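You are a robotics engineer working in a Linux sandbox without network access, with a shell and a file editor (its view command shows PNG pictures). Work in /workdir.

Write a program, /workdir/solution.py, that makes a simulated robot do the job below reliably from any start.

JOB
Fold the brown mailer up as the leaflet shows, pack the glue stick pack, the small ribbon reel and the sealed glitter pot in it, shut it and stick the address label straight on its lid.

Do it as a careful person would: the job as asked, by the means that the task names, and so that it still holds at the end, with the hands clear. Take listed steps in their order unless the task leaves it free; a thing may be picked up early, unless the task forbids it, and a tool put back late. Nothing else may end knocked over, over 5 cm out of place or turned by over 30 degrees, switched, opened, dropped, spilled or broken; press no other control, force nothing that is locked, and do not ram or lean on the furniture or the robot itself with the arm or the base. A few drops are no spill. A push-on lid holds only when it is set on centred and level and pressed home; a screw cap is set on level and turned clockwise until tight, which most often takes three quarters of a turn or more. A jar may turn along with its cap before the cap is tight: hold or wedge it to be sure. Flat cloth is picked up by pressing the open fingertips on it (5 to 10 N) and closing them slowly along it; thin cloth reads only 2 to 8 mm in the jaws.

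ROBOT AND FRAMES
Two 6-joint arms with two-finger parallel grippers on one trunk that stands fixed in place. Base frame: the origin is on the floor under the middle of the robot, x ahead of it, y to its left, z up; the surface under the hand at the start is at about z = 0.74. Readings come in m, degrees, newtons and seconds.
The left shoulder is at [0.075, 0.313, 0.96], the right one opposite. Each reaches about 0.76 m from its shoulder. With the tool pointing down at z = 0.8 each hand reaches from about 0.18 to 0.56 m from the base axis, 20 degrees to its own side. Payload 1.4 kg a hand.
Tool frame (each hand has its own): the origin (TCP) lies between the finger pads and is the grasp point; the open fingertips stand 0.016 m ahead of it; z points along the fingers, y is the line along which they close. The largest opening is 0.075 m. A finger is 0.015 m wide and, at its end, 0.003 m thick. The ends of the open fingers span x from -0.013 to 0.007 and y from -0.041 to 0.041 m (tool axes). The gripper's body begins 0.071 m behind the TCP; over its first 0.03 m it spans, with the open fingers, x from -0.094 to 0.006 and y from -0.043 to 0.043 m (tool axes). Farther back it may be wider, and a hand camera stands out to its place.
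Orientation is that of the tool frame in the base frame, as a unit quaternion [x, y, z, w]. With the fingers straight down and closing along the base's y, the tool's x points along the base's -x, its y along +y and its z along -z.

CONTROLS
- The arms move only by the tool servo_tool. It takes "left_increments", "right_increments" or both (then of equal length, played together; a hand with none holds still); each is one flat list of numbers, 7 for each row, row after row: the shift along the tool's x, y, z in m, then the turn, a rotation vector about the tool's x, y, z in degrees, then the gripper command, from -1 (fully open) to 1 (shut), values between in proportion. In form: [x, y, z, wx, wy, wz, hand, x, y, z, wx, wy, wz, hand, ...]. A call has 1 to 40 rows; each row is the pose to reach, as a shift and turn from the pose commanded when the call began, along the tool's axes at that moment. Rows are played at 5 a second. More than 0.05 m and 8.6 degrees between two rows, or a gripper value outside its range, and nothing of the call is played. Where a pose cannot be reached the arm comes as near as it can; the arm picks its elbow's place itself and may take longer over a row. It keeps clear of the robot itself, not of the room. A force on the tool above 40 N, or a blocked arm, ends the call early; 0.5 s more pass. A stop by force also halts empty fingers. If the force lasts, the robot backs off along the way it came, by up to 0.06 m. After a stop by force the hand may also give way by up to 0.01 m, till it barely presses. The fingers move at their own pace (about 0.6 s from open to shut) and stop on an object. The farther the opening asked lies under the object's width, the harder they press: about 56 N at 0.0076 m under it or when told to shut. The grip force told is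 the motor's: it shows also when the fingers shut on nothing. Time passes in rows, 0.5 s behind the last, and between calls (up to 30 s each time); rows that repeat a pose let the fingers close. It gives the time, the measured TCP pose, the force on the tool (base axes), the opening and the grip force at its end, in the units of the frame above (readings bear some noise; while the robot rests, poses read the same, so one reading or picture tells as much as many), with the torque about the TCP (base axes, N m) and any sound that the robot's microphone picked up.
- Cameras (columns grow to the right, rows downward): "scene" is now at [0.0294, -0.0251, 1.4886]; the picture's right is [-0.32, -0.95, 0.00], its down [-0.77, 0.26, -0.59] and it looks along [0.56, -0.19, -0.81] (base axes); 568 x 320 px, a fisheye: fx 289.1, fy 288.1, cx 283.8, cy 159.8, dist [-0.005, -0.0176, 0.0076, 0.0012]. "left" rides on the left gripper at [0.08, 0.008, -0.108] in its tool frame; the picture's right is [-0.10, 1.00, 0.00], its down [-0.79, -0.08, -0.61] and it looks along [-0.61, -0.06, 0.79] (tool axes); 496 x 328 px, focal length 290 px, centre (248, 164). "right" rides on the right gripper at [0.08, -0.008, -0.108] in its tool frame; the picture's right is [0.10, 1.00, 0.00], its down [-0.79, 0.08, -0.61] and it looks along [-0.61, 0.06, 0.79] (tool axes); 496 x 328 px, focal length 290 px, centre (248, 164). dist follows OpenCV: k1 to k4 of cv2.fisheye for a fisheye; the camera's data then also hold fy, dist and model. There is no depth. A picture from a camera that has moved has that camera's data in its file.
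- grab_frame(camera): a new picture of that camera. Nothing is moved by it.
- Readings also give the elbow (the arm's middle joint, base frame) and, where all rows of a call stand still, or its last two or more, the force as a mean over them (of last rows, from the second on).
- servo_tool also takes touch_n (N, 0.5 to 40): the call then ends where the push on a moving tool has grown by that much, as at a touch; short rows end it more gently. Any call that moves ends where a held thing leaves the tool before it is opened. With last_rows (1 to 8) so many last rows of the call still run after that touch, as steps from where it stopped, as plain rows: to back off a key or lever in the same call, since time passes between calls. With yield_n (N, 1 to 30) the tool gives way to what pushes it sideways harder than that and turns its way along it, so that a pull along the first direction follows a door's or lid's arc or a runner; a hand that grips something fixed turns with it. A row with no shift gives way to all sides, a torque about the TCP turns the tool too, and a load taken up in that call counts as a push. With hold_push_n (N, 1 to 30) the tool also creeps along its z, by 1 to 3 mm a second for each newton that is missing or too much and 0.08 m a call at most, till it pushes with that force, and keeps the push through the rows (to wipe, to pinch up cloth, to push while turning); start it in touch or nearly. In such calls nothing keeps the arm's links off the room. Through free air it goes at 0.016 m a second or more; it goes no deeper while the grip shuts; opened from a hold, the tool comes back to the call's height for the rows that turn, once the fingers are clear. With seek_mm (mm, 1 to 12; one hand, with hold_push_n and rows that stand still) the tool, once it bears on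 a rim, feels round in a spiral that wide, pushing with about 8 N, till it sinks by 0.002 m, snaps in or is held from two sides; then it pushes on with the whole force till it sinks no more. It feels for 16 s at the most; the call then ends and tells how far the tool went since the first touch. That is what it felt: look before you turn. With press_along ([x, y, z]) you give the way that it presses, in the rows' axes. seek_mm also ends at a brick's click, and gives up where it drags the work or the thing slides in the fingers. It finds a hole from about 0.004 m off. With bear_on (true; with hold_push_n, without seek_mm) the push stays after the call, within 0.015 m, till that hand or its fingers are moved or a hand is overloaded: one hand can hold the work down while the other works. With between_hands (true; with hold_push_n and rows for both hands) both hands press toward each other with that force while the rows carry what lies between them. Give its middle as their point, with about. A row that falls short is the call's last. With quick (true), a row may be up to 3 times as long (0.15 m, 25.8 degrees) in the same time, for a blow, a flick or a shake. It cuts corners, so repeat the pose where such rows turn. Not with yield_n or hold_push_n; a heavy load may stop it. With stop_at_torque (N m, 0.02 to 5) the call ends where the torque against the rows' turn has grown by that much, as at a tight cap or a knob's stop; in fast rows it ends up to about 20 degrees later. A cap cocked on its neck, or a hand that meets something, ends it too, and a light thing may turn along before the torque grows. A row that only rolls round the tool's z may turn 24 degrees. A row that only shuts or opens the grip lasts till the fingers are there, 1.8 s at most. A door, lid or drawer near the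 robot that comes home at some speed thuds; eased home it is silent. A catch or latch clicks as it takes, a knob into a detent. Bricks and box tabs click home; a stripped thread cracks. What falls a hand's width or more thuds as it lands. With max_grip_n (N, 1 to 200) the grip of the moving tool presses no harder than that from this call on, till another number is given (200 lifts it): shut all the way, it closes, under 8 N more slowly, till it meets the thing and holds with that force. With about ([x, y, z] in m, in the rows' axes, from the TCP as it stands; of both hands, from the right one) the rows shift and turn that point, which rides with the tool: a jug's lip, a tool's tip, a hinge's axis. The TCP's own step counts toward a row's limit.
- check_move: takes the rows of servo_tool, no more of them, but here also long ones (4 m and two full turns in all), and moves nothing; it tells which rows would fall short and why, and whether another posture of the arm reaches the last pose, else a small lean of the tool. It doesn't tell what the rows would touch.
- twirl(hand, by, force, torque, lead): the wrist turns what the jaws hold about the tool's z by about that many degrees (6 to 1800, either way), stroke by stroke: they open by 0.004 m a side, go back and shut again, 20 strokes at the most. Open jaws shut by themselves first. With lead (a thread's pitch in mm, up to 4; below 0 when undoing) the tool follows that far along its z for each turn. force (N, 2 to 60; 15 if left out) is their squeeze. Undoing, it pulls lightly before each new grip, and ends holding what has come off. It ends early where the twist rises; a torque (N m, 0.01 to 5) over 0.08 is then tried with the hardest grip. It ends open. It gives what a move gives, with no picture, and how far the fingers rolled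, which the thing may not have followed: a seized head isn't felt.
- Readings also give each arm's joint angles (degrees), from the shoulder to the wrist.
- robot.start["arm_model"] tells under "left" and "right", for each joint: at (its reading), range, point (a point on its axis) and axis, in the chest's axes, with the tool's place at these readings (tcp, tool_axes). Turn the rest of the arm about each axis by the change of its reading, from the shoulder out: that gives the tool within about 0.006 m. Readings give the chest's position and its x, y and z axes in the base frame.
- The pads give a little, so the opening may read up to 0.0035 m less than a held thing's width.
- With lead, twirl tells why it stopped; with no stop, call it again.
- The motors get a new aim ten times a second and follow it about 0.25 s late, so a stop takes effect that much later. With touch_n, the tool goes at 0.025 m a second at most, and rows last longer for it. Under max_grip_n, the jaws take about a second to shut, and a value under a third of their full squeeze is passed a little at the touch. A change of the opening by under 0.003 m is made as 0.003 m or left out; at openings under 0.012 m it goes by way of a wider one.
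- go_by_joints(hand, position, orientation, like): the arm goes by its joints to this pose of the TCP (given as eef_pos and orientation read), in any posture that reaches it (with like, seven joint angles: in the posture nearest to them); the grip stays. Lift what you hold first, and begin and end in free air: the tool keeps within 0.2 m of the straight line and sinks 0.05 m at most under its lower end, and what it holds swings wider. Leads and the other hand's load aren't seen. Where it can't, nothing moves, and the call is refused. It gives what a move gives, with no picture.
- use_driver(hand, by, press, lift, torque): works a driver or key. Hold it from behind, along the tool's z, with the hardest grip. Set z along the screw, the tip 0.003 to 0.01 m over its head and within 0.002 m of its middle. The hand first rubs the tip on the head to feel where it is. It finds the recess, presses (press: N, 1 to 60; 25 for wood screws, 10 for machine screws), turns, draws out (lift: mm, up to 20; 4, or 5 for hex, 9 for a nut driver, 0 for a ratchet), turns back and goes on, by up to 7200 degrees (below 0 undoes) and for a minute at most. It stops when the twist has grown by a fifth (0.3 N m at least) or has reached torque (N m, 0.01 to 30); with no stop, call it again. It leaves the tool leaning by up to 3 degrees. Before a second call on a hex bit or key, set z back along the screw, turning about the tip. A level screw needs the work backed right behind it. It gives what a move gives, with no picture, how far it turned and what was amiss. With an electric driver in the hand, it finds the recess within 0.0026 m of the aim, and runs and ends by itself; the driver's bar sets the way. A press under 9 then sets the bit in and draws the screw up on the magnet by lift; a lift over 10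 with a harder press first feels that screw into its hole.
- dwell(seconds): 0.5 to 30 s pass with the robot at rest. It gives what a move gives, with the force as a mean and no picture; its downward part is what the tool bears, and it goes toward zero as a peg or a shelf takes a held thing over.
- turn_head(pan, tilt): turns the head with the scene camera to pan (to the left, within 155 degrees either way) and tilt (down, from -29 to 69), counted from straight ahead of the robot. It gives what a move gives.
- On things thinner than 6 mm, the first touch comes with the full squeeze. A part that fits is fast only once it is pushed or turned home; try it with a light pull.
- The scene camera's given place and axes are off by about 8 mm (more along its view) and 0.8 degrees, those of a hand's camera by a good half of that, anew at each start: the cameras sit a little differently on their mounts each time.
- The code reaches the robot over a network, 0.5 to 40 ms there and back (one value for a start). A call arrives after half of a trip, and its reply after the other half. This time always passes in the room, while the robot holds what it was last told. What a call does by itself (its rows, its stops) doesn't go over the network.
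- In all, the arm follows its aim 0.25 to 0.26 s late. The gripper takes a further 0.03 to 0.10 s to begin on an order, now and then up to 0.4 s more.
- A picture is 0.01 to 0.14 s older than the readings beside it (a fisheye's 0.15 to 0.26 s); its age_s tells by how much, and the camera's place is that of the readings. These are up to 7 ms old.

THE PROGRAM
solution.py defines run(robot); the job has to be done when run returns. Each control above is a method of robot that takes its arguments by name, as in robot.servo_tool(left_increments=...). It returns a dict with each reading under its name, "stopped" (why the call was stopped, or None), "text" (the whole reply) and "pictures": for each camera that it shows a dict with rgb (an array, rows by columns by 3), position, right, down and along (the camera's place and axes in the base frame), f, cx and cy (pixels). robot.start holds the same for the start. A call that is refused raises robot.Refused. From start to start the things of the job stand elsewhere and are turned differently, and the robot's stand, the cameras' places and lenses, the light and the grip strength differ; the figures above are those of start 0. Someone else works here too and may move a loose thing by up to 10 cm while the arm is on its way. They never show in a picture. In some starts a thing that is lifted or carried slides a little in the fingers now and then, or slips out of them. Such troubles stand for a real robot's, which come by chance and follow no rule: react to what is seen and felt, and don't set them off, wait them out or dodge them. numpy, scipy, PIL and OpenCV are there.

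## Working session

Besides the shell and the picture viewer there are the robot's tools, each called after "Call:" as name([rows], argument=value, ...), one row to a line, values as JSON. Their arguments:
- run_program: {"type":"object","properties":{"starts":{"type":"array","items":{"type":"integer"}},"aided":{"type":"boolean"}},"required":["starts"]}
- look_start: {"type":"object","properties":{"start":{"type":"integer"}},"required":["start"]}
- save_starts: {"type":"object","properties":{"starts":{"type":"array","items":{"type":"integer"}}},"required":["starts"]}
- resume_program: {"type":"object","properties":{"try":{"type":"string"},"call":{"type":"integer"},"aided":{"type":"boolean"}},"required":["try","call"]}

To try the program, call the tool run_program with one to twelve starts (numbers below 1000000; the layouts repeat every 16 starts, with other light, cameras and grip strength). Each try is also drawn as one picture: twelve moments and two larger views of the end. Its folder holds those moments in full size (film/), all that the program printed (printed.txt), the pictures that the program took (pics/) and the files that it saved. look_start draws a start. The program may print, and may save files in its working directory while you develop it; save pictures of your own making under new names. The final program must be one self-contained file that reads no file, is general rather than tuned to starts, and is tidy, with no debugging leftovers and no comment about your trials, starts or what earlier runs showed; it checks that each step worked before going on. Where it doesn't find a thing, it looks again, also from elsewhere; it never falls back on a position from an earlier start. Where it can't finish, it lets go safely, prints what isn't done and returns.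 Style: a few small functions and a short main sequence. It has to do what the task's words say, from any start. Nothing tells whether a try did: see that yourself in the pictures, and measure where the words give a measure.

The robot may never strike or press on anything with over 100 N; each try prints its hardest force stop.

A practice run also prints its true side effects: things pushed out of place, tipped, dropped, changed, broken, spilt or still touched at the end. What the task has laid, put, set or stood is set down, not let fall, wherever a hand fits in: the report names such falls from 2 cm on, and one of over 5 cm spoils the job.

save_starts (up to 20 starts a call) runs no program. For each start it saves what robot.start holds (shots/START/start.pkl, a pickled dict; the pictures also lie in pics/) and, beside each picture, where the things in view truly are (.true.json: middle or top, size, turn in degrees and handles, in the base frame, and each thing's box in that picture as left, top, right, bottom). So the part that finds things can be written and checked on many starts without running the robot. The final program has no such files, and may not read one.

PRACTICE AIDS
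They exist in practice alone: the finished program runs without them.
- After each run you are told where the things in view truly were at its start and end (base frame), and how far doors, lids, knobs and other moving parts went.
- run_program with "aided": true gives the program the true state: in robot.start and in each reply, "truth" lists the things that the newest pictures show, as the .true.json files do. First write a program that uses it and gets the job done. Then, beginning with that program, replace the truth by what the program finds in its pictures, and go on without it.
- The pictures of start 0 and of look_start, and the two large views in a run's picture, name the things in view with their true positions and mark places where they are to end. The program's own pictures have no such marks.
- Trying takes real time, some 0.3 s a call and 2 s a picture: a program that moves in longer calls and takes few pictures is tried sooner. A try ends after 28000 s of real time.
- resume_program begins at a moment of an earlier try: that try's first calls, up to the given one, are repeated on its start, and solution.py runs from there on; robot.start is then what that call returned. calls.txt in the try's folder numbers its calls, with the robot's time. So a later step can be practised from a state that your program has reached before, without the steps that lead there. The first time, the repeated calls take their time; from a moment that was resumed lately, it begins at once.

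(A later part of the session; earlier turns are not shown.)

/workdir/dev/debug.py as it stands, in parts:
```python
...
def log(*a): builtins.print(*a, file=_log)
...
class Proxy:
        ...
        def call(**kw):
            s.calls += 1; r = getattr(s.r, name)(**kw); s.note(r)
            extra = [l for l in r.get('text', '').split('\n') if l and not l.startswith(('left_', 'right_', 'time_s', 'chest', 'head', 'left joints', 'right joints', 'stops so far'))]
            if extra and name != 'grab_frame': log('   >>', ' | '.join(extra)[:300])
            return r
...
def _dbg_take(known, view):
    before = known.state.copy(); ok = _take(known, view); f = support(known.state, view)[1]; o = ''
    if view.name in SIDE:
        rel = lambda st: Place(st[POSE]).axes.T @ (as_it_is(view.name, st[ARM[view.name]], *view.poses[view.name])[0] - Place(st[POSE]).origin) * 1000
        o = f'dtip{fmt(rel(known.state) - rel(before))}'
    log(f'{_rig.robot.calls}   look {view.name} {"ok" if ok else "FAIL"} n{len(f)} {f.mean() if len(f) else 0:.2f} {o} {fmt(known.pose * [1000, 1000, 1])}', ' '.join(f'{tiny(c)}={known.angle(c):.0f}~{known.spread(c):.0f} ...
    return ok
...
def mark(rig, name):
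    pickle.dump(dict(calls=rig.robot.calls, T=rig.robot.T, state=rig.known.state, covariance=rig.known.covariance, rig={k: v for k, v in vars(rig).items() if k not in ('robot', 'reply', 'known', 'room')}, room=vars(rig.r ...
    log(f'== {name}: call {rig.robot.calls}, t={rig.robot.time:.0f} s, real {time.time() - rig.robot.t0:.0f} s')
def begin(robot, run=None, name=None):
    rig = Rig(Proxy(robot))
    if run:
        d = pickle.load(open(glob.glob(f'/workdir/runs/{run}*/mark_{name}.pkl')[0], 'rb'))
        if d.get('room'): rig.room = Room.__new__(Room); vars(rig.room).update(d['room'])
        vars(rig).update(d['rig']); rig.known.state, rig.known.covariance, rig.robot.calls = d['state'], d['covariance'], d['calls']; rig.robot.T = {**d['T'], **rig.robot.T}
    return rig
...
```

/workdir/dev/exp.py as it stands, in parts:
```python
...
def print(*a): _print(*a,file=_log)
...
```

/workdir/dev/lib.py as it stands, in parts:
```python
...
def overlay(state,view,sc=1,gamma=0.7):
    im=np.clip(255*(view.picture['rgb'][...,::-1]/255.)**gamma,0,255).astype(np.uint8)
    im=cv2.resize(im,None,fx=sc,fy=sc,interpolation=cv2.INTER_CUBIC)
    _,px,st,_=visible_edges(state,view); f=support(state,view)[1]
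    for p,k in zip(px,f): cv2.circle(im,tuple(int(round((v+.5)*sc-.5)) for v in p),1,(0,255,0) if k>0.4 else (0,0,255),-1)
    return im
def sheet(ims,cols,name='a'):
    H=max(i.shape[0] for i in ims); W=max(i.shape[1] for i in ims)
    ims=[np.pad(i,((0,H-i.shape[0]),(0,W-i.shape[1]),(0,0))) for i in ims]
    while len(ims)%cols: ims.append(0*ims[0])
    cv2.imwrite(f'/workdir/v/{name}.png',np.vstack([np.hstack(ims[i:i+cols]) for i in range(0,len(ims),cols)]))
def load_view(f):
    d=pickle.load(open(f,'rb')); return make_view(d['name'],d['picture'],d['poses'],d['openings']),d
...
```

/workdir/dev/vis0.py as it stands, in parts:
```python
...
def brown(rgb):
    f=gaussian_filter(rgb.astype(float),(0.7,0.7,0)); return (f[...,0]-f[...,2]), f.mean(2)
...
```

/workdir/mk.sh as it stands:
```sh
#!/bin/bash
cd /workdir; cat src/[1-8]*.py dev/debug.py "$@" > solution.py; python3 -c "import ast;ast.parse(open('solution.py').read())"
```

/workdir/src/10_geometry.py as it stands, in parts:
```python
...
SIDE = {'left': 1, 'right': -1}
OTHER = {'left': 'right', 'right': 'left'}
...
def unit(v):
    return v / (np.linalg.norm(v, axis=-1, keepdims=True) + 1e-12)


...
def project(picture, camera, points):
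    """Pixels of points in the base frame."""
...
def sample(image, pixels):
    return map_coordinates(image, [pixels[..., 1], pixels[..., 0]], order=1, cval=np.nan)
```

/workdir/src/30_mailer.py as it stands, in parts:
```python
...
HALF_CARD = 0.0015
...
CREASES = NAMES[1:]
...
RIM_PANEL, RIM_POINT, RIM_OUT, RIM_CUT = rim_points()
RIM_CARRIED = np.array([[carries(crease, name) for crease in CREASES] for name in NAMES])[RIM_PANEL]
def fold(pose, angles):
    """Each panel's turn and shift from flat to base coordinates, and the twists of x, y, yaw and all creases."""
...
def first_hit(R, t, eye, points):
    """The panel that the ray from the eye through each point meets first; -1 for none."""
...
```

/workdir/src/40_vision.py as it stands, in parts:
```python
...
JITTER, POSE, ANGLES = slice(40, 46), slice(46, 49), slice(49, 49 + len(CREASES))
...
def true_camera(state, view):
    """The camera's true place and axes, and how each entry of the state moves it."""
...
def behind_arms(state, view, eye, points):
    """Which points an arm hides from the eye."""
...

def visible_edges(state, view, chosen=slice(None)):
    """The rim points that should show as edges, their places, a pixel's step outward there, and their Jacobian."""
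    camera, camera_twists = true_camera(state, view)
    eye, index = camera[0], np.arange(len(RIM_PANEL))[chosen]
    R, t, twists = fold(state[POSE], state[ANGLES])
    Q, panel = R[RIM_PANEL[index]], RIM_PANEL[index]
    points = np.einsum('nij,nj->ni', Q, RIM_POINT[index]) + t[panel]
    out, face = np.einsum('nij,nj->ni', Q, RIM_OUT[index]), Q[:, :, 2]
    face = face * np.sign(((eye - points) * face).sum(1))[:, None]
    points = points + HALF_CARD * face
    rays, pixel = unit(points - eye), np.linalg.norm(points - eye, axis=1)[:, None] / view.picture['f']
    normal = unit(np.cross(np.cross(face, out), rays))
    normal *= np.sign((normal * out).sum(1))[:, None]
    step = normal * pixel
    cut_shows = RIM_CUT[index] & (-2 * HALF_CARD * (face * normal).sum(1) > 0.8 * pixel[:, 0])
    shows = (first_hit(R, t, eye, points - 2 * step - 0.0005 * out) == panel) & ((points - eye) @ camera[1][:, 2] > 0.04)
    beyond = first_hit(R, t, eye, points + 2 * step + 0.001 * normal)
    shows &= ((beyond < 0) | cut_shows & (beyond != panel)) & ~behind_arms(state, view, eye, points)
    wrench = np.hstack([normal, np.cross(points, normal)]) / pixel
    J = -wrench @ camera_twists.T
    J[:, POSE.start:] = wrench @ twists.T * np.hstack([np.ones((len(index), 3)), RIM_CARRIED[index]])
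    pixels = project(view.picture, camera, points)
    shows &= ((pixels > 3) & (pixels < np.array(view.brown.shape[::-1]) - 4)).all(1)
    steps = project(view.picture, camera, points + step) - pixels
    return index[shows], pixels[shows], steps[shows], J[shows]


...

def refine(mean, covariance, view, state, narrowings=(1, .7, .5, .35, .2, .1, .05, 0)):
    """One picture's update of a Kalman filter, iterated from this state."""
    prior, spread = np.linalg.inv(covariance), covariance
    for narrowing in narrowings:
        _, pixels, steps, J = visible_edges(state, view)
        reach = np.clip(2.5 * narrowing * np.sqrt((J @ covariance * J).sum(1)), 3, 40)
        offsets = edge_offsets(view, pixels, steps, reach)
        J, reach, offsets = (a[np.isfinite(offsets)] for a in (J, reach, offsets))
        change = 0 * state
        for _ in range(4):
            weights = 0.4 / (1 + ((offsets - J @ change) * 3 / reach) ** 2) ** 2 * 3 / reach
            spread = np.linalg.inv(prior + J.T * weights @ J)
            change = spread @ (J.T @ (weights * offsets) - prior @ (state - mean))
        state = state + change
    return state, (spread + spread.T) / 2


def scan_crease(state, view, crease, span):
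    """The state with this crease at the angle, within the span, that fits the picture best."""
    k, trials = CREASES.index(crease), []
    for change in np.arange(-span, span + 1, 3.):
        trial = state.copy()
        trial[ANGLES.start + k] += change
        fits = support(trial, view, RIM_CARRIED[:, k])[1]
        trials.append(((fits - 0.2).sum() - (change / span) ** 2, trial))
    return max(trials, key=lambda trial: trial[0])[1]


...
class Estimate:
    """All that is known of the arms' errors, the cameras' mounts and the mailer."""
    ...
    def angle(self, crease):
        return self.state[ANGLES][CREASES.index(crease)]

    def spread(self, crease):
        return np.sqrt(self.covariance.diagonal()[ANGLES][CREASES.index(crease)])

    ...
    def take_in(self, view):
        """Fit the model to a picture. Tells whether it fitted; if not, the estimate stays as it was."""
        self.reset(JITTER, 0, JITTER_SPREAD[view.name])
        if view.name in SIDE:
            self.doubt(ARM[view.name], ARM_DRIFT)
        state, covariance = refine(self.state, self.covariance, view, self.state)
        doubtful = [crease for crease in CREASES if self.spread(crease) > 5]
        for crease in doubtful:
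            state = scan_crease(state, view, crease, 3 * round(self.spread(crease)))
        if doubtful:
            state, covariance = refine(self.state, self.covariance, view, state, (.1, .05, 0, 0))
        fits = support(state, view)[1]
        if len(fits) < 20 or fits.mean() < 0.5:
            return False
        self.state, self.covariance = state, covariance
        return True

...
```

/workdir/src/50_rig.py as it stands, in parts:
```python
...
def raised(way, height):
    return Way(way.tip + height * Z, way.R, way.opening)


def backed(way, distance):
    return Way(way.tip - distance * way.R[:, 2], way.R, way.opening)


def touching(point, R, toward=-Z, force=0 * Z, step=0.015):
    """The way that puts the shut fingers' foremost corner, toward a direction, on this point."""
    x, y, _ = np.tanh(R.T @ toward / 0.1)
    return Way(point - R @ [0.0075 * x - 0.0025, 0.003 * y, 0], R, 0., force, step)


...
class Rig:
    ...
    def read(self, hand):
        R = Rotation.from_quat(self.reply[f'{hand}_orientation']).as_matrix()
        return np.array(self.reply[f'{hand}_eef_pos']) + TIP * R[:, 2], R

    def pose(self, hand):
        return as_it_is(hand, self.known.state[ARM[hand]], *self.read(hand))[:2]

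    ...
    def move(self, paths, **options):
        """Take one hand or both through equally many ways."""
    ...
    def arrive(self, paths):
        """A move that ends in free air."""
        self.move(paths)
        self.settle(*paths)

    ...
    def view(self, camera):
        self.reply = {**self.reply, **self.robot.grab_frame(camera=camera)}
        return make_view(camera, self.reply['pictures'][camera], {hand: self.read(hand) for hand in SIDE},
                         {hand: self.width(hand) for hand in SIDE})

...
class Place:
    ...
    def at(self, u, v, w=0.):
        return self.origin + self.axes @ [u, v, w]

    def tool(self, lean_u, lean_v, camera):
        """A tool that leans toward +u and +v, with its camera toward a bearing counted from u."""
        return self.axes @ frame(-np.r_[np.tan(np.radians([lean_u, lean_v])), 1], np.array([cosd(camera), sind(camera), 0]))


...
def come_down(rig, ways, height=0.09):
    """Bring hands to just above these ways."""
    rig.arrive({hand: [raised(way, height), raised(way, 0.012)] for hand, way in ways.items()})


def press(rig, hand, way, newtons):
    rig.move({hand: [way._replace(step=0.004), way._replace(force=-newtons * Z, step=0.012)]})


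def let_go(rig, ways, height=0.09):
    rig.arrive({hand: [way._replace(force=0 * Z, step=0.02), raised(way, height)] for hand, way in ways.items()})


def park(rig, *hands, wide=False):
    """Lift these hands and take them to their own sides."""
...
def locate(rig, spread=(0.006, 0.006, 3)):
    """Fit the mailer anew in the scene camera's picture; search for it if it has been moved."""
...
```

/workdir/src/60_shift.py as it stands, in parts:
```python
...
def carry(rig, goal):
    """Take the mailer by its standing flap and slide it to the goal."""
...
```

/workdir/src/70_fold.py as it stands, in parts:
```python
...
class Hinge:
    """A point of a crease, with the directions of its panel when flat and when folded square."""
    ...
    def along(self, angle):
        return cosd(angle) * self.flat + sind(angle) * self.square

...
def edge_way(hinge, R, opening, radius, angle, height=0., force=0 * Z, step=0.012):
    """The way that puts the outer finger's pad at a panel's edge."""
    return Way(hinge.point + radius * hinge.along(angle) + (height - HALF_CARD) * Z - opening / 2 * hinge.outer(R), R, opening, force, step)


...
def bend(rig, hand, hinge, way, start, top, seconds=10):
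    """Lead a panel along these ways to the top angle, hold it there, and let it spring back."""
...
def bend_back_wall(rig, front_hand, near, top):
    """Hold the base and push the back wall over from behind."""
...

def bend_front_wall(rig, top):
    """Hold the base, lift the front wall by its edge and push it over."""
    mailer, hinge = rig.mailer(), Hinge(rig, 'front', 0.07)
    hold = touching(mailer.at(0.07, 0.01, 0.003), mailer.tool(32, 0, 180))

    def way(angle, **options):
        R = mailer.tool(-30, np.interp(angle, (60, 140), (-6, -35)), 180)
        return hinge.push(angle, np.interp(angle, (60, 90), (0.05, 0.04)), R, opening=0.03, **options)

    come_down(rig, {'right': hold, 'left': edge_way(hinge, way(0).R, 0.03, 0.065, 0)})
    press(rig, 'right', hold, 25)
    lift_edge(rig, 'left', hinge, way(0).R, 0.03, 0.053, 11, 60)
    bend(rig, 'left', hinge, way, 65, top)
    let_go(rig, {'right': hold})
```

```bash
cd /workdir && cat > dev/r7.py <<'EOF'
def test(robot):
    rig = begin(robot, '034', 'carried')
    mailer, hinge = rig.mailer(), Hinge(rig, 'front', 0.07)
    hold = touching(mailer.at(0.07, 0.01, 0.003), mailer.tool(32, 0, 180))
    R = mailer.tool(-30, -6, 180); hand = 'left'; radius = 0.053
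    come_down(rig, {'right': hold, 'left': edge_way(hinge, R, 0.03, 0.065, 0)})
    press(rig, 'right', hold, 25)
    way = lambda *args, **options: edge_way(hinge, R, 0.03, *args, **options)
    rig.move({hand: [way(radius + 0.012, 0, -0.005, step=0.004)]})
    floor = (rig.pose(hand)[0] - way(radius, 0).tip)[2]; log('floor', floor)
    N = 11
    ways = [way(radius + 0.012, 0, floor), way(radius - 0.004, 0, floor - 0.001, step=0.004)] + [way(radius, 0, floor, -n * hinge.flat - Z) for n in (2, 5, 8, 11)]
    ways += [way(radius, a, floor, 2 * min(1, a / 20) * hinge.along(a + 90) - N * hinge.along(a)) for a in (5, 10, 15, 20, 30, 40)]
    for w in ways: rig.move({hand: [w]})
EOF
./mk.sh dev/r7.py
```

```text
(no output)
```

Call:
resume_program(try="034_start9", call=66, aided=true)

```text
start 9: the program ran to its end; ended at 173 s after 15 calls; force stops 0; side effects: order box is still touched; picture: runs/035_start9/film.png
truly, at the start (base frame, m): brown mailer middle [0.428, 0.02, 0.741], turned -122.0 degrees; glue stick pack middle [0.567, 0.437, 0.757], turned -169.0 degrees; brown mailer inside top [0.431, 0.018, 0.743], turned -122.0 degrees; small ribbon reel middle [0.495, 0.286, 0.764], turned 36.0 degrees; sealed glitter pot middle [0.448, 0.405, 0.765], turned 146.0 degrees; address label middle [0.488, -0.289, 0.815], turned -122.0 degrees; label feeder middle [0.527, -0.314, 0.777], turned -122.0 degrees; brown mailer right inner wall middle [0.336, -0.128, 0.741], turned to -0.0 degrees (shut 90.0, open 0.0); brown mailer right wall top middle [0.351, -0.103, 0.741], turned to -0.0 degrees (shut 90.0, open 0.0); order parts board middle [0.49, 0.346, 0.746], turned -90.0 degrees; brown mailer right back ear middle [0.436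, -0.112, 0.741], turned to 0.0 degrees (shut 90.0, open 0.0); brown mailer right outer wall middle [0.367, -0.078, 0.741], turned to -0.0 degrees (shut 90.0, open 0.0); brown mailer right lid wing middle [0.509, -0.144, 0.741], turned to 0.0 degrees (shut 90.0, open 0.0); brown mailer right front ear middle [0.306, -0.031, 0.741], turned to -0.0 degrees (shut 90.0, open 0.0)
truly, at the end (base frame, m): brown mailer middle [0.407, -0.016, 0.741], turned -91.0 degrees; glue stick pack middle [0.567, 0.437, 0.757], turned -169.0 degrees; brown mailer inside top [0.411, -0.016, 0.743], turned -91.0 degrees; sealed glitter pot middle [0.448, 0.405, 0.765], turned 146.0 degrees; brown mailer right outer wall middle [0.404, -0.131, 0.742], turned to 0.2 degrees (shut 90.0, open 0.0); brown mailer right back ear middle [0.46, -0.124, 0.766], turned to -1.0 degrees (shut 90.0, open 0.0); brown mailer right wall top middle [0.403, -0.16, 0.742], turned to -0.1 degrees (shut 90.0, open 0.0); brown mailer front wall middle [0.329, -0.014, 0.742], turned to 0.0 degrees (shut 90.0, open 0.0); brown mailer back wall middle [0.463, -0.017, 0.768], turned to 80.5 degrees (shut 90.0, open 0.0); brown mailer right front ear middle [0.327, -0.121, 0.742], turned to 0.0 degrees (shut 90.0, open 0.0); brown mailer right inner wall middle [0.402, -0.189, 0.742], turned to 0.1 degrees (shut 90.0, open 0.0); brown mailer right lid wing middle [0.472, -0.113, 0.844], turned to 0.3 degrees (shut 90.0, open 0.0); brown mailer lid middle [0.474, -0.017, 0.843], turned to 1.3 degrees (shut 90.0, open 0.0); brown mailer left front ear middle [0.333, 0.094, 0.742], turned to 0.5 degrees (shut 90.0, open 0.0); brown mailer left outer wall middle [0.41, 0.099, 0.742], turned to 0.6 degrees (shut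 90.0, open 0.0); brown mailer tuck flap middle [0.484, -0.018, 0.915], turned to 1.4 degrees (shut 90.0, open 0.0)
truly, parts that move: brown mailer right inner wall turns from 90 (shut) to 0 (open) degrees: -0 at the start, -0 to 0.1 on the way, 0.1 at the end; brown mailer right wall top turns from 90 (shut) to 0 (open) degrees: -0 at the start, -0.1 to -0 on the way, -0.1 at the end; brown mailer right back ear turns from 90 (shut) to 0 (open) degrees: 0 at the start, -1 to 0 on the way, -1 at the end; brown mailer right outer wall turns from 90 (shut) to 0 (open) degrees: -0 at the start, -0 to 0.2 on the way, 0.2 at the end; brown mailer right lid wing turns from 90 (shut) to 0 (open) degrees: 0 at the start, 0 to 0.3 on the way, 0.3 at the end; brown mailer right front ear turns from 90 (shut) to 0 (open) degrees: -0 at the start, -0 to -0 on the way, 0 at the end; brown mailer tuck flap turns from 90 (shut) to 0 (open) degrees: -0.4 at the start, -0.4 to 5.4 on the way, 1.4 at the end; brown mailer lid turns from 90 (shut) to 0 (open) degrees: 1.4 at the start, 1.3 to 1.7 on the way, 1.3 at the end
```

```bash
cd /workdir && cat $(ls -d runs/* | tail -1)/log.txt | cut -c1-240
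```

```text
67 arrive: r(61 5 17) e(-0 -5 -4) F(1 -1 1) w0 l(69 -102 17) e(-1 -1 3) F(-2 -1 1) w30 | (401 -17 741) -90 t0 back=82
68 press: r(68 2 -3) e(6 -8 -12) F(2 -3 28) w0 | (401 -17 741) -90 t0 back=82
69 test: l(69 -104 4) e(-1 -2 8) F(-4 -1 10) w30 | (401 -17 741) -90 t0 back=82
floor 0.0028784733084190606
70 test: l(69 -104 5) e(-1 -2 1) F(-1 1 1) w30 | (401 -17 741) -90 t0 back=82
71 test: l(70 -96 4) e(0 -10 1) F(-1 -2 1) w30 | (401 -17 741) -90 t0 back=82
72 test: l(71 -89 5) e(1 0 1) F(1 0 2) w30 | (401 -17 741) -90 t0 back=82
73 test: l(71 -87 5) e(1 2 0) F(-1 -6 1) w31 | (401 -17 741) -90 t0 back=82
74 test: l(71 -86 5) e(1 4 1) F(-2 -9 0) w31 | (401 -17 741) -90 t0 back=82
75 test: l(70 -84 6) e(0 6 2) F(2 -8 0) w31 | (402 -17 741) -90 t0 back=81
76 test: l(70 -83 7) e(-0 6 -2) F(1 -9 -2) w31 | (402 -17 741) -90 t0 back=81
77 test: l(69 -83 8) e(-1 6 -5) F(-2 -11 0) w31 | (404 -16 741) -90 t0 back=81 front=3
78 test: l(68 -82 11) e(-2 6 -7) F(1 -9 -3) w31 | (404 -16 741) -91 t0 back=81 front=6
79 test: l(67 -81 13) e(-3 5 -9) F(-1 -8 -3) w31 | (406 -16 741) -91 t0 back=81 front=8
80 test: l(57 -26 30) e(-13 56 -1) F(-1 2 0) w30 | (407 -16 741) -91 t0 back=80
81 test: l(52 -24 31) e(-18 54 -7) F(-0 -1 -1) w30 | (407 -16 741) -91 t0 back=80
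```

```bash
cd /workdir && cat > dev/r7.py <<'EOF'
def test(robot):
    rig = begin(robot, '034', 'carried')
    mailer, hinge = rig.mailer(), Hinge(rig, 'front', 0.07)
    hold = touching(mailer.at(0.07, 0.012, 0.003), mailer.tool(32, 0, 180))
    R = mailer.tool(-30, -6, 180); hand = 'left'; radius = 0.053
    come_down(rig, {'right': hold, 'left': edge_way(hinge, R, 0.03, 0.065, 0)})
    rig.move({'right': [hold._replace(step=0.004)]})
    rig.move({'right': [hold._replace(force=-10 * Z, step=0.012)]})
    rig.move({'right': [hold._replace(force=-28 * Z + 6 * hinge.flat, step=0.012)]})
    way = lambda *args, **options: edge_way(hinge, R, 0.03, *args, **options)
    rig.move({hand: [way(radius + 0.012, 0, -0.003, step=0.004)]})
    floor = (rig.pose(hand)[0] - way(radius, 0).tip)[2]; log('floor', floor)
    N = 14.5
    ways = [way(radius - 0.004, 0, floor - 0.001, step=0.004)] + [way(radius, 0, floor, -n * hinge.flat - 2 * Z) for n in (5, N)]
    ways += [way(radius, a, floor, 2.5 * min(1, a / 10) * hinge.along(a + 90) - N * hinge.along(a)) for a in (5, 10, 15, 20, 30, 40, 50, 60)]
    for w in ways: rig.move({hand: [w]})
EOF
./mk.sh dev/r7.py
```

```text
(no output)
```

Call:
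resume_program(try="034_start9", call=66, aided=true)

```text
start 9: the program ran to its end; ended at 171 s after 9 calls; force stops 0; side effects: order box is still touched; order box front is still touched; picture: runs/036_start9/film.png
truly, at the start (base frame, m): brown mailer middle [0.428, 0.02, 0.741], turned -122.0 degrees; glue stick pack middle [0.567, 0.437, 0.757], turned -169.0 degrees; brown mailer inside top [0.431, 0.018, 0.743], turned -122.0 degrees; small ribbon reel middle [0.495, 0.286, 0.764], turned 36.0 degrees; sealed glitter pot middle [0.448, 0.405, 0.765], turned 146.0 degrees; address label middle [0.488, -0.289, 0.815], turned -122.0 degrees; label feeder middle [0.527, -0.314, 0.777], turned -122.0 degrees; brown mailer right inner wall middle [0.336, -0.128, 0.741], turned to -0.0 degrees (shut 90.0, open 0.0); brown mailer right wall top middle [0.351, -0.103, 0.741], turned to -0.0 degrees (shut 90.0, open 0.0); order parts board middle [0.49, 0.346, 0.746], turned -90.0 degrees; brown mailer right back ear middle [0.436, -0.112, 0.741], turned to 0.0 degrees (shut 90.0, open 0.0); brown mailer right outer wall middle [0.367, -0.078, 0.741], turned to -0.0 degrees (shut 90.0, open 0.0); brown mailer right lid wing middle [0.509, -0.144, 0.741], turned to 0.0 degrees (shut 90.0, open 0.0); brown mailer right front ear middle [0.306, -0.031, 0.741], turned to -0.0 degrees (shut 90.0, open 0.0)
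truly, at the end (base frame, m): brown mailer middle [0.398, -0.017, 0.742], turned -90.0 degrees; glue stick pack middle [0.567, 0.437, 0.757], turned -169.0 degrees; brown mailer inside top [0.402, -0.017, 0.743], turned -90.0 degrees; sealed glitter pot middle [0.448, 0.405, 0.765], turned 146.0 degrees; brown mailer right outer wall middle [0.399, -0.132, 0.742], turned to 0.1 degrees (shut 90.0, open 0.0); brown mailer right front ear middle [0.322, -0.125, 0.742], turned to 0.0 degrees (shut 90.0, open 0.0); brown mailer right back ear middle [0.455, -0.124, 0.766], turned to -1.0 degrees (shut 90.0, open 0.0); brown mailer front wall middle [0.321, -0.017, 0.742], turned to -0.0 degrees (shut 90.0, open 0.0); brown mailer right wall top middle [0.399, -0.162, 0.742], turned to -0.1 degrees (shut 90.0, open 0.0); brown mailer back wall middle [0.454, -0.017, 0.768], turned to 80.9 degrees (shut 90.0, open 0.0); brown mailer right lid wing middle [0.465, -0.113, 0.844], turned to 0.3 degrees (shut 90.0, open 0.0); brown mailer right inner wall middle [0.399, -0.191, 0.742], turned to 0.1 degrees (shut 90.0, open 0.0); brown mailer lid middle [0.465, -0.017, 0.843], turned to 1.2 degrees (shut 90.0, open 0.0); brown mailer left front ear middle [0.322, 0.09, 0.742], turned to 0.5 degrees (shut 90.0, open 0.0); brown mailer tuck flap middle [0.475, -0.017, 0.915], turned to 1.4 degrees (shut 90.0, open 0.0); brown mailer left back ear middle [0.454, 0.09, 0.766], turned to -1.0 degrees (shut 90.0, open 0.0)
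truly, parts that move: brown mailer right inner wall turns from 90 (shut) to 0 (open) degrees: -0 at the start, -0 to 0.1 on the way, 0.1 at the end; brown mailer right wall top turns from 90 (shut) to 0 (open) degrees: -0 at the start, -0.1 to -0 on the way, -0.1 at the end; brown mailer right back ear turns from 90 (shut) to 0 (open) degrees: 0 at the start, -1 to 0 on the way, -1 at the end; brown mailer right outer wall turns from 90 (shut) to 0 (open) degrees: -0 at the start, -0 to 0.1 on the way, 0.1 at the end; brown mailer right lid wing turns from 90 (shut) to 0 (open) degrees: 0 at the start, 0 to 0.3 on the way, 0.3 at the end; brown mailer right front ear turns from 90 (shut) to 0 (open) degrees: -0 at the start, -0 to -0 on the way, 0 at the end; brown mailer left inner wall turns from 90 (shut) to 0 (open) degrees: -0 at the start, -0 to -0 on the way, -0 at the end; brown mailer left front ear turns from 90 (shut) to 0 (open) degrees: 0.5 at the start, 0.5 to 0.5 on the way, 0.5 at the end
```

```bash
cd /workdir && cat $(ls -d runs/* | tail -1)/log.txt | cut -c1-240
```

```text
67 arrive: r(61 7 17) e(-1 -5 -3) F(1 -1 1) w0 l(70 -103 17) e(-0 -2 3) F(0 0 0) w30 | (401 -17 741) -90 t0 back=82
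68 test: r(62 14 8) e(0 2 -0) F(1 -1 0) w0 | (401 -17 741) -90 t0 back=82
69 test: r(64 11 3) e(2 -1 -5) F(1 -1 11) w0 | (401 -17 741) -90 t0 back=82
70 test: r(68 3 -4) e(6 -9 -12) F(2 4 31) w0 | (401 -17 741) -90 t0 back=82
71 test: l(69 -105 4) e(-1 -3 6) F(-2 -1 6) w30 | (401 -17 741) -90 t0 back=82
floor 0.002757066243729289
72 test: l(68 -92 5) e(-2 -6 1) F(-2 -2 1) w30 | (401 -17 741) -90 t0 back=82
73 test: l(68 -88 5) e(-2 2 1) F(1 -3 4) w31 | (401 -17 741) -90 t0 back=82
74 test: l(68 -83 5) e(-2 6 1) F(-2 -15 3) w31 | (401 -17 741) -90 t0 back=82
   >> stopped in row 2 (left hand): the arm was blocked (hand on something outside); the commanded pose is now the measured one
   !! a move ended early: stopped in row 2 (left hand): the arm was blocked (hand on something outside); the commanded pose is now the measured one {'left': [74]}
75 test: l(69 -92 5) e(-1 -3 -4) F(-1 -2 2) w30 | (398 -17 742) -90 t0 back=81
Traceback (most recent call last):
  File "solution.py", line 1003, in run
    try: test(robot)
         ~~~~^^^^^^^
  File "solution.py", line 1020, in test
    for w in ways: rig.move({hand: [w]})
                   ~~~~~~~~^^^^^^^^^^^^^
  File "solution.py", line 968, in _dbg_move
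    try: _move(rig, paths, *a, **k)
         ~~~~~^^^^^^^^^^^^^^^^^^^^^
  File "solution.py", line 547, in move
    self.play({hand: rows[hand][first:first + 41] for hand in paths}, options)
    ~~~~~~~~~^^^^^^^^^^^^^^^^^^^^^^^^^^^^^^^^^^^^^^^^^^^^^^^^^^^^^^^^^^^^^^^^^
  File "solution.py", line 563, in play
    raise Trouble(f"a move ended early: {self.reply['stopped'] or 'out of reach'}")
<run_path>.Trouble: a move ended early: stopped in row 2 (left hand): the arm was blocked (hand on something outside); the commanded pose is now the measured one
```

```bash
cd /workdir
python3 - <<'EOF'
s=open('src/70_fold.py').read()
a=s.index('def bend_front_wall')
s=s[:a]+'''def start_front_wall(rig, front_hand, near):
    """Put a finger under the front wall while the base stands off the table, press the base down and lift the wall a little."""
    mailer, lid_hand, camera = rig.mailer(), OTHER[front_hand], 90 - 90 * near
    hinge, R = Hinge(rig, 'front', 0.03 * near), mailer.tool(0, -55, camera)
    hold = touching(mailer.at(0.03 * near, 0.01, 0.003), mailer.tool(0, 25, camera))
    way = lambda angle, **options: hinge.push(angle, 0.04, R, **options)
    first = way(14, effort=0)
    rig.arrive({front_hand: [backed(first, 0.12), backed(first, 0.06), first], lid_hand: [raised(hold, 0.09), raised(hold, 0.05), raised(hold, 0.03)]})
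    press(rig, lid_hand, hold, 18)
    bend(rig, front_hand, hinge, way, 14, 38, 1)
    let_go(rig, {lid_hand: hold})


def bend_front_wall(rig, top):
    """Hold the base and push the front wall over with the pad of an open hand."""
    mailer, hinge, now = rig.mailer(), Hinge(rig, 'front', 0.07), rig.known.angle('front')
    hold = touching(mailer.at(0.07, 0.014, 0.003), mailer.tool(32, 0, 180))

    def way(angle, **options):
        push = hinge.push(angle, 0.042, mailer.tool(-30, -28, 180), opening=0.03, **options)
        return push._replace(tip=push.tip + 0.011 * (hinge.along(angle) - hinge.along(max(angle, 62))))

    first = way(now, effort=0)
    first = first._replace(tip=first.tip + 0.008 * hinge.flat)
    come_down(rig, {'right': hold, 'left': first})
    press(rig, 'right', hold, 20)
    rig.move({'left': [first._replace(step=0.004)]})
    bend(rig, 'left', hinge, way, now, top)
    let_go(rig, {'right': hold})
'''
open('src/70_fold.py','w').write(s)
EOF
cat > dev/r5.py <<'EOF'
def test(robot):
    rig = begin(robot, '031', 'x')
    start_front_wall(rig, 'left', 1)
    mailer = rig.mailer()
    hold = touching(mailer.at(0, -0.035, 0.003), mailer.tool(0, -52, 0))
    park(rig, 'right')
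    come_down(rig, {'left': hold}, 0.12)
    press(rig, 'left', hold, 13)
    locate(rig)
    bend_back_wall(rig, 'left', 1, 140)
    let_go(rig, {'left': hold}, 0.05)
    park(rig, *SIDE); locate(rig)
    mark(rig, 'back')
    carry(rig, np.array([0.39, -0.02, -90]))
    locate(rig)
    mark(rig, 'carried')
    bend_front_wall(rig, 142)
    park(rig, *SIDE); locate(rig)
    mark(rig, 'front')
EOF
./mk.sh dev/r5.py
```

```text
(no output)
```

Call:
resume_program(try="031_start9", call=46, aided=true)

```text
start 9: the program ran to its end; ended at 203 s after 36 calls; force stops 0; side effects: none; picture: runs/037_start9/film.png
truly, at the start (base frame, m): brown mailer middle [0.428, 0.02, 0.741], turned -122.0 degrees; glue stick pack middle [0.567, 0.437, 0.757], turned -169.0 degrees; brown mailer inside top [0.431, 0.018, 0.743], turned -122.0 degrees; small ribbon reel middle [0.495, 0.286, 0.764], turned 36.0 degrees; sealed glitter pot middle [0.448, 0.405, 0.765], turned 146.0 degrees; address label middle [0.488, -0.289, 0.815], turned -122.0 degrees; label feeder middle [0.527, -0.314, 0.777], turned -122.0 degrees; brown mailer right inner wall middle [0.336, -0.128, 0.741], turned to -0.0 degrees (shut 90.0, open 0.0); brown mailer right wall top middle [0.351, -0.103, 0.741], turned to -0.0 degrees (shut 90.0, open 0.0); order parts board middle [0.49, 0.346, 0.746], turned -90.0 degrees; brown mailer right back ear middle [0.436, -0.112, 0.741], turned to 0.0 degrees (shut 90.0, open 0.0); brown mailer right outer wall middle [0.367, -0.078, 0.741], turned to -0.0 degrees (shut 90.0, open 0.0); brown mailer right lid wing middle [0.509, -0.144, 0.741], turned to 0.0 degrees (shut 90.0, open 0.0); brown mailer right front ear middle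 [0.306, -0.031, 0.741], turned to -0.0 degrees (shut 90.0, open 0.0)
truly, at the end (base frame, m): brown mailer middle [0.401, -0.016, 0.741], turned -89.0 degrees; glue stick pack middle [0.567, 0.437, 0.757], turned -169.0 degrees; brown mailer inside top [0.405, -0.016, 0.743], turned -89.0 degrees; small ribbon reel middle [0.495, 0.286, 0.764], turned 36.0 degrees; address label middle [0.488, -0.289, 0.815], turned -122.0 degrees; brown mailer right front ear middle [0.345, -0.124, 0.766], turned to -10.0 degrees (shut 90.0, open 0.0); brown mailer right inner wall middle [0.403, -0.19, 0.742], turned to 0.1 degrees (shut 90.0, open 0.0); brown mailer right wall top middle [0.403, -0.161, 0.742], turned to -0.1 degrees (shut 90.0, open 0.0); brown mailer left inner wall middle [0.399, 0.157, 0.742], turned to -0.0 degrees (shut 90.0, open 0.0); brown mailer left front ear middle [0.343, 0.09, 0.766], turned to -10.0 degrees (shut 90.0, open 0.0); brown mailer right lid wing middle [0.469, -0.112, 0.844], turned to 0.3 degrees (shut 90.0, open 0.0); brown mailer right outer wall middle [0.403, -0.131, 0.742], turned to 0.2 degrees (shut 90.0, open 0.0); brown mailer left wall top middle [0.4, 0.128, 0.742], turned to -0.0 degrees (shut 90.0, open 0.0); order parts board middle [0.49, 0.346, 0.746], turned -90.0 degrees; brown mailer right back ear middle [0.459, -0.123, 0.766], turned to -1.2 degrees (shut 90.0, open 0.0); label feeder middle [0.527, -0.314, 0.777], turned -122.0 degrees
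truly, parts that move: brown mailer right inner wall turns from 90 (shut) to 0 (open) degrees: -0 at the start, -0 to 0.1 on the way, 0.1 at the end; brown mailer right wall top turns from 90 (shut) to 0 (open) degrees: -0 at the start, -0.1 to -0 on the way, -0.1 at the end; brown mailer right back ear turns from 90 (shut) to 0 (open) degrees: 0 at the start, -7.7 to 0.2 on the way, -1.2 at the end; brown mailer right outer wall turns from 90 (shut) to 0 (open) degrees: -0 at the start, -0 to 1.3 on the way, 0.2 at the end; brown mailer right lid wing turns from 90 (shut) to 0 (open) degrees: 0 at the start, 0 to 0.3 on the way, 0.3 at the end; brown mailer right front ear turns from 90 (shut) to 0 (open) degrees: -0 at the start, -23.4 to -0 on the way, -10 at the end; brown mailer front wall turns from 90 (shut) to 0 (open) degrees: 1.2 at the start, 1.2 to 144.6 on the way, 85.9 at the end; brown mailer back wall turns from 90 (shut) to 0 (open) degrees: 26.2 at the start, 25.6 to 138.4 on the way, 80.7 at the end
```

```bash
cd /workdir && cat $(ls -d runs/* | tail -1)/log.txt | cut -c1-200
```

```text
47 arrive: l(34 -87 8) e(1 5 1) F(-1 -0 1) w0 r(34 6 34) e(1 -1 0) F(-0 0 1) w0 | (390 18 765) 176 t27 back=26
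48 press: r(32 10 1) e(-1 3 -4) F(0 -0 20) w0 | (390 23 741) 176 t0 back=26 front=20
49 bend: l(34 -89 18) e(2 -3 -5) F(-1 -2 -4) w0 | (390 23 741) 176 t0 back=26 front=33
50 bear: l(34 -84 24) e(1 -3 -4) F(-3 -4 -7) w0 | (390 23 741) 176 t0 back=26 front=42
51 bear: l(34 -84 24) e(1 -2 -3) F(-1 -2 -3) w0 | (390 23 741) 176 t0 back=26 front=42
52 wait 1 | (390 23 741) 176 t0 back=26 front=42
53 arrive: l(35 -155 37) e(2 -1 -2) F(1 -0 -1) w0 | (390 23 741) 176 t0 back=26 front=20
54 arrive: r(32 4 97) e(-1 -3 3) F(1 1 -1) w0 | (390 23 741) 176 t0 back=26 front=20
55 arrive: r(127 334 191) e(0 3 1) F(-2 -0 -0) w0 | (390 23 741) 176 t0 front=20
56 arrive: l(-0 -32 17) e(-3 1 -0) F(3 -0 2) w0 | (390 23 741) 176 t0 back=26 front=20
57 press: l(5 -36 -1) e(3 -3 -6) F(2 -2 14) w0 | (390 23 741) 176 t0 back=26 front=20
58   look scene ok n216 0.91  (398 22 176) front=22~4 back=27~1 | (390 23 741) 176 t0 back=26 front=20
59 arrive: r(3 224 56) e(0 -1 -3) F(-0 2 1) w0 | (390 23 741) 176 t0 back=26 front=20
60 bend: r(-0 -17 57) e(-3 -21 11) F(4 5 6) w0 | (390 23 741) 176 t0 back=138 front=20 LbackE=-6 lid=9 RbackE=-6
61 bear: r(-1 -16 57) e(-3 -22 8) F(-1 -1 5) w0 | (390 23 741) 176 t0 back=138 front=20 LbackE=-8 lid=8 RbackE=-8
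62 bear: r(-2 -15 57) e(-4 -22 6) F(-3 -3 4) w0 | (390 23 741) 176 t0 back=138 front=20 LbackE=-8 lid=8 RbackE=-8
63 wait 10 | (390 23 741) 176 t0 back=138 front=20 LbackE=-8 lid=8 RbackE=-8
64 arrive: r(1 123 153) e(-1 0 2) F(0 1 -0) w0 | (390 23 741) 176 t0 back=81 front=20
65 arrive: l(1 -33 59) e(-1 -0 4) F(3 -1 1) w0 | (390 23 741) 176 t0 back=81 front=20
66 arrive: l(165 -271 189) e(-1 -3 -1) F(-3 1 1) w0 r(127 332 190) e(2 1 -0) F(-2 -1 1) w0 | (390 23 741) 176 t0 back=81 front=20
67   look scene ok n207 0.81  (397 22 176) front=22~3 back=80~2 | (390 23 741) 176 t0 front=20
== back: call 67, t=0 s, real 116 s
68 arrive: r(-1 78 176) e(-1 -0 0) F(3 3 -0) w50 | (390 23 741) 176 t0 back=81 front=20
69 carry: r(-0 77 175) e(-0 -1 -1) F(1 0 -1) w2 | (390 16 742) 177 t0 back=82 flap=6 front=20 lid=2
70 carry: r(-72 36 177) e(2 -1 1) F(1 0 0) w2 | (401 -17 742) -90 t0 back=86 flap=2 front=20 lid=2
71 arrive: r(-74 66 217) e(2 0 -0) F(4 1 -1) w50 | (401 -17 741) -90 t0 back=81 front=20
72 arrive: r(280 -139 190) e(0 1 0) F(-0 1 0) w50 | (401 -17 741) -90 t0 
73   look scene ok n234 0.93  (405 -18 -90) front=20~1 back=79~1 lid=3~2 | (401 -17 741) -90 t0 
== carried: call 73, t=0 s, real 143 s
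74 arrive: r(55 12 22) e(-6 -2 2) F(0 -1 2) w0 l(61 -91 26) e(0 -1 3) F(-0 -1 2) w30 | (401 -17 741) -90 t0 back=81 front=20
75 press: r(67 9 2) e(5 -5 -6) F(3 -1 24) w0 | (401 -17 741) -90 t0 back=81 front=20
76 bend_front_wall: l(62 -90 11) e(1 -1 -0) F(0 -1 1) w30 | (401 -16 741) -90 t0 back=81 front=20
77 bend: l(64 -9 33) e(-11 -2 -5) F(-3 -8 11) w30 | (401 -16 741) -90 t0 back=81 front=141 LfrontE=-12 RfrontE=-12
78 wait 10 | (401 -17 741) -89 t0 back=81 front=145 LfrontE=-23 RfrontE=-23
79 arrive: l(49 -87 107) e(7 2 1) F(2 0 0) w30 | (401 -16 741) -89 t0 back=81 front=86 LfrontE=-10 RfrontE=-10
80 arrive: r(64 13 99) e(3 -1 0) F(-0 -0 -0) w0 | (401 -16 741) -89 t0 back=81 front=86 RfrontE=-10
81 arrive: l(-324 -160 191) e(-5 -8 1) F(0 2 1) w30 r(280 -154 192) e(-1 3 2) F(-1 3 1) w0 | (401 -16 741) -89 t0 LfrontE=-10 RfrontE=-10
82   look scene ok n267 0.73  (406 -18 -89) front=85~6 back=79~1 lid=3~1 | (401 -16 741) -89 t0 LfrontE=-10 RfrontE=-10
== front: call 82, t=0 s, real 210 s
```

```bash
cd /workdir && cat > dev/ov.py <<'EOF'
exec(open('/workdir/dev/lib.py').read())
# usage: ov.py run scale call [call...]   raw crop + overlay of fitted model
run=sorted(glob.glob(f'/workdir/runs/{sys.argv[1]}*'))[-1]; sc=float(sys.argv[2]); ims=[]
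for c in sys.argv[3:]:
    v,d=load_view(f'{run}/view{int(c):04d}.pkl'); k=Estimate(); k.state,k.covariance=d['state'],d['covariance']; print(k.take_in(v),[(n,round(k.angle(n)),round(k.spread(n))) for n in CREASES if abs(k.angle(n))>3])
    raw=cv2.resize(np.clip(255*(v.picture['rgb'][...,::-1]/255.)**0.7,0,255).astype(np.uint8),None,fx=sc,fy=sc,interpolation=cv2.INTER_CUBIC); o=overlay(k.state,v,sc)
    if v.name=='scene':
        px=visible_edges(k.state,v)[1]; (x0,y0),(x1,y1)=np.int32(np.maximum(px.min(0)-8,0)*sc),np.int32((px.max(0)+8)*sc); raw,o=raw[y0:y1,x0:x1],o[y0:y1,x0:x1]
    ims+=[raw,o]
sheet(ims,2)
EOF
python3 dev/ov.py 037 3.5 82
```

```text
True [('front', 85, 6), ('back', 79, 1), ('lid', 3, 1)]
```

View /workdir/v/a.png

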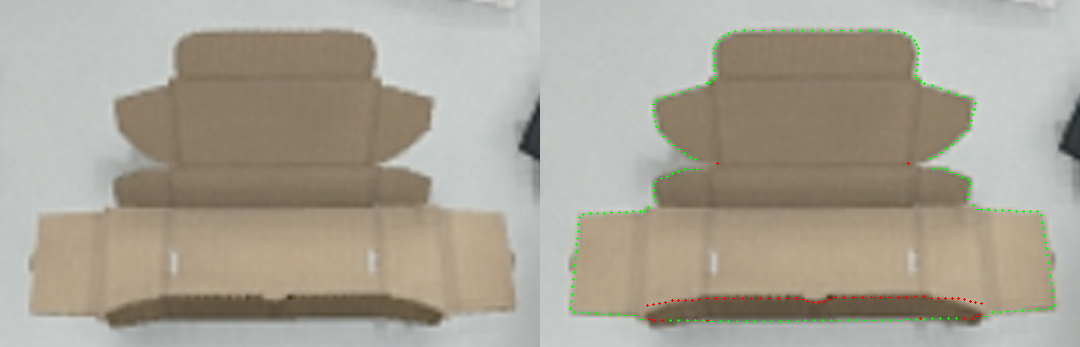

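```bash
cd /workdir && python3 - <<'EOF'
s=open('src/40_vision.py').read()
a=s.index('def visible_edges'); b=s.index('def refine')
s=s[:a]+'''Edges = namedtuple('Edges', 'index pixels steps shade J')


def visible_edges(state, view, chosen=slice(None)):
    """The rim points that should show as edges, with their pixels, a pixel's step outward and their Jacobian.

    Where more card lies beyond an edge, its shade tells whether that should be lighter (1) or darker (-1).
    """
    camera, camera_twists = true_camera(state, view)
    eye, index = camera[0], np.arange(len(RIM_PANEL))[chosen]
    R, t, twists = fold(state[POSE], state[ANGLES])
    faces = R[:, :, 2] * np.sign(((eye - t) * R[:, :, 2]).sum(1) - HALF_CARD)[:, None]
    panel = RIM_PANEL[index]
    out, face = np.einsum('nij,nj->ni', R[panel], RIM_OUT[index]), faces[panel]
    points = np.einsum('nij,nj->ni', R[panel], RIM_POINT[index]) + t[panel] + HALF_CARD * face
    rays, pixel = unit(points - eye), np.linalg.norm(points - eye, axis=1)[:, None] / view.picture['f']
    normal = unit(np.cross(np.cross(face, out), rays))
    normal *= np.sign((normal * out).sum(1))[:, None]
    step = normal * pixel
    shows = (first_hit(R, t, eye, points - 2 * step - 0.0005 * out) == panel) & ((points - eye) @ camera[1][:, 2] > 0.04)
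    beyond = first_hit(R, t, eye, points + 2 * step + 0.002 * normal)
    shade = np.where(beyond < 0, 0, np.fix(2.5 * (faces[beyond, 2].clip(0) - face[:, 2].clip(0))).clip(-1, 1))
    shows &= ((beyond < 0) | (shade != 0)) & ~behind_arms(state, view, eye, points)
    points = points - 2 * HALF_CARD * face * (RIM_CUT[index] & (shade > 0) & ((face * normal).sum(1) < 0))[:, None]
    wrench = np.hstack([normal, np.cross(points, normal)]) / pixel
    J = -wrench @ camera_twists.T
    J[:, POSE.start:] = wrench @ twists.T * np.hstack([np.ones((len(index), 3)), RIM_CARRIED[index]])
    pixels = project(view.picture, camera, points)
    shows &= ((pixels > 3) & (pixels < np.array(view.brown.shape[::-1]) - 4)).all(1)
    steps = project(view.picture, camera, points + step) - pixels
    return Edges(*(column[shows] for column in (index, pixels, steps, shade, J)))


def edge_offsets(view, edges, reach):
    """How many pixels farther out than expected the edges lie; nan where none is within reach."""
    offsets = np.arange(-np.ceil(np.max(reach, initial=1)) - 1, np.ceil(np.max(reach, initial=1)) + 1.1, 0.5)
    spots = edges.pixels[:, None] + offsets[:, None] * edges.steps[:, None]
    inner = edges.shade[:, None] != 0
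    profile = np.where(inner, -0.5 * edges.shade[:, None] * sample(view.light, spots), sample(view.brown, spots))
    fall, offsets = np.nan_to_num(profile[:, :-3] - profile[:, 3:]), offsets[:-3] + 0.75
    least = np.where(inner, 0.06, 0.15) * (np.abs(profile[:, :-3]) + 15)
    peak = (fall[:, 1:-1] >= fall[:, :-2]) & (fall[:, 1:-1] >= fall[:, 2:]) & (fall > least)[:, 1:-1]
    worth = peak * fall[:, 1:-1] * (1 - (offsets[1:-1] / np.reshape(reach, (-1, 1)) / 1.2) ** 2)
    best, rows = worth.argmax(1) + 1, np.arange(len(spots))
    a, b, c = (fall[rows, best + k] for k in (-1, 0, 1))
    return np.where(worth.max(1) > 0, offsets[best] + 0.25 * (a - c) / (a - 2 * b + c - 1e-6), np.nan)


def support(state, view, chosen=slice(None)):
    """For each rim point that should show, how well it lies on an edge (0 to 1)."""
    return np.nan_to_num(np.exp(-(edge_offsets(view, visible_edges(state, view, chosen), 3) / 1.5) ** 2))


'''+s[b:]
s=s.replace("""        _, pixels, steps, J = visible_edges(state, view)
        reach = np.clip(2.5 * narrowing * np.sqrt((J @ covariance * J).sum(1)), 3, 40)
        offsets = edge_offsets(view, pixels, steps, reach)
        J, reach, offsets = (a[np.isfinite(offsets)] for a in (J, reach, offsets))""","""        edges = visible_edges(state, view)
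        reach = np.clip(2.5 * narrowing * np.sqrt((edges.J @ covariance * edges.J).sum(1)), 3, 40)
        offsets = edge_offsets(view, edges, reach)
        J, reach, offsets = (a[np.isfinite(offsets)] for a in (edges.J, reach, offsets))""")
s=s.replace("support(trial, view, RIM_CARRIED[:, k])[1]","support(trial, view, RIM_CARRIED[:, k])").replace("support(state, view)[1]","support(state, view)")
open('src/40_vision.py','w').write(s)
s=open('dev/debug.py').read().replace("support(known.state, view)[1]","support(known.state, view)"); open('dev/debug.py','w').write(s)
s=open('dev/lib.py').read().replace("_,px,st,_=visible_edges(state,view); f=support(state,view)[1]","px=visible_edges(state,view).pixels; f=support(state,view)"); open('dev/lib.py','w').write(s)
EOF
python3 dev/ov.py 037 3 67 82
```

```text
True [('front', 22, 3), ('back', 80, 2)]
True [('front', 84, 1), ('back', 79, 1), ('lid', 4, 1)]
```

View /workdir/v/a.png

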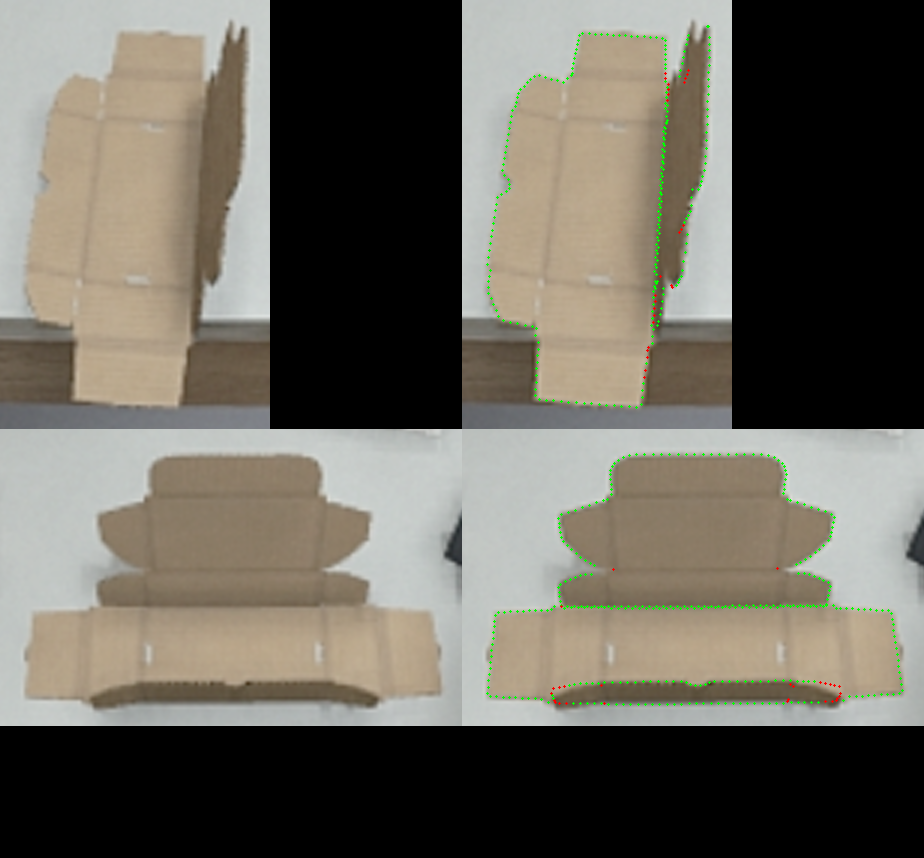

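```bash
cd /workdir && ls shots | tr '\n' ' '; python3 - <<'EOF'
import json,glob,numpy as np,pickle,cv2
L={}
for k in range(16):
    T={}
    for f in glob.glob(f'shots/{k}/**/*.true.json',recursive=True):
        d=json.load(open(f)); d=d if isinstance(d,list) else d.get('things',d)
        for t in d: T[t['name']]=t
    L[k]=T
print(L[0].keys()); print(L[0].get('label feeder'))
for k in L: print(k,[n for n in ('label feeder','order parts board','glue stick pack','small ribbon reel','sealed glitter pot','address label') if n not in L[k]])
pickle.dump(L,open('dev/layouts.pkl','wb'))
EOF
```

```text
0 1 10 11 12 13 14 15 2 3 4 5 6 7 8 9 dict_keys(['brown mailer', 'glue stick pack', 'brown mailer inside', 'small ribbon reel', 'sealed glitter pot', 'brown mailer front wall', 'brown mailer left front ear', 'brown mailer right front ear', 'brown mailer left outer wall', 'brown mailer right outer wall', 'brown mailer left wall top', 'brown mailer right wall top', 'brown mailer back wall', 'brown mailer left inner wall', 'brown mailer right inner wall', 'brown mailer left back ear'])
None
0 ['label feeder', 'order parts board', 'address label']
1 []
2 ['label feeder']
3 []
4 ['label feeder']
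5 ['label feeder']
6 ['label feeder']
7 ['label feeder', 'order parts board']
8 ['label feeder', 'order parts board']
9 []
10 ['label feeder', 'order parts board']
11 []
12 ['label feeder', 'order parts board']
13 []
14 ['label feeder', 'order parts board']
15 ['label feeder']
```

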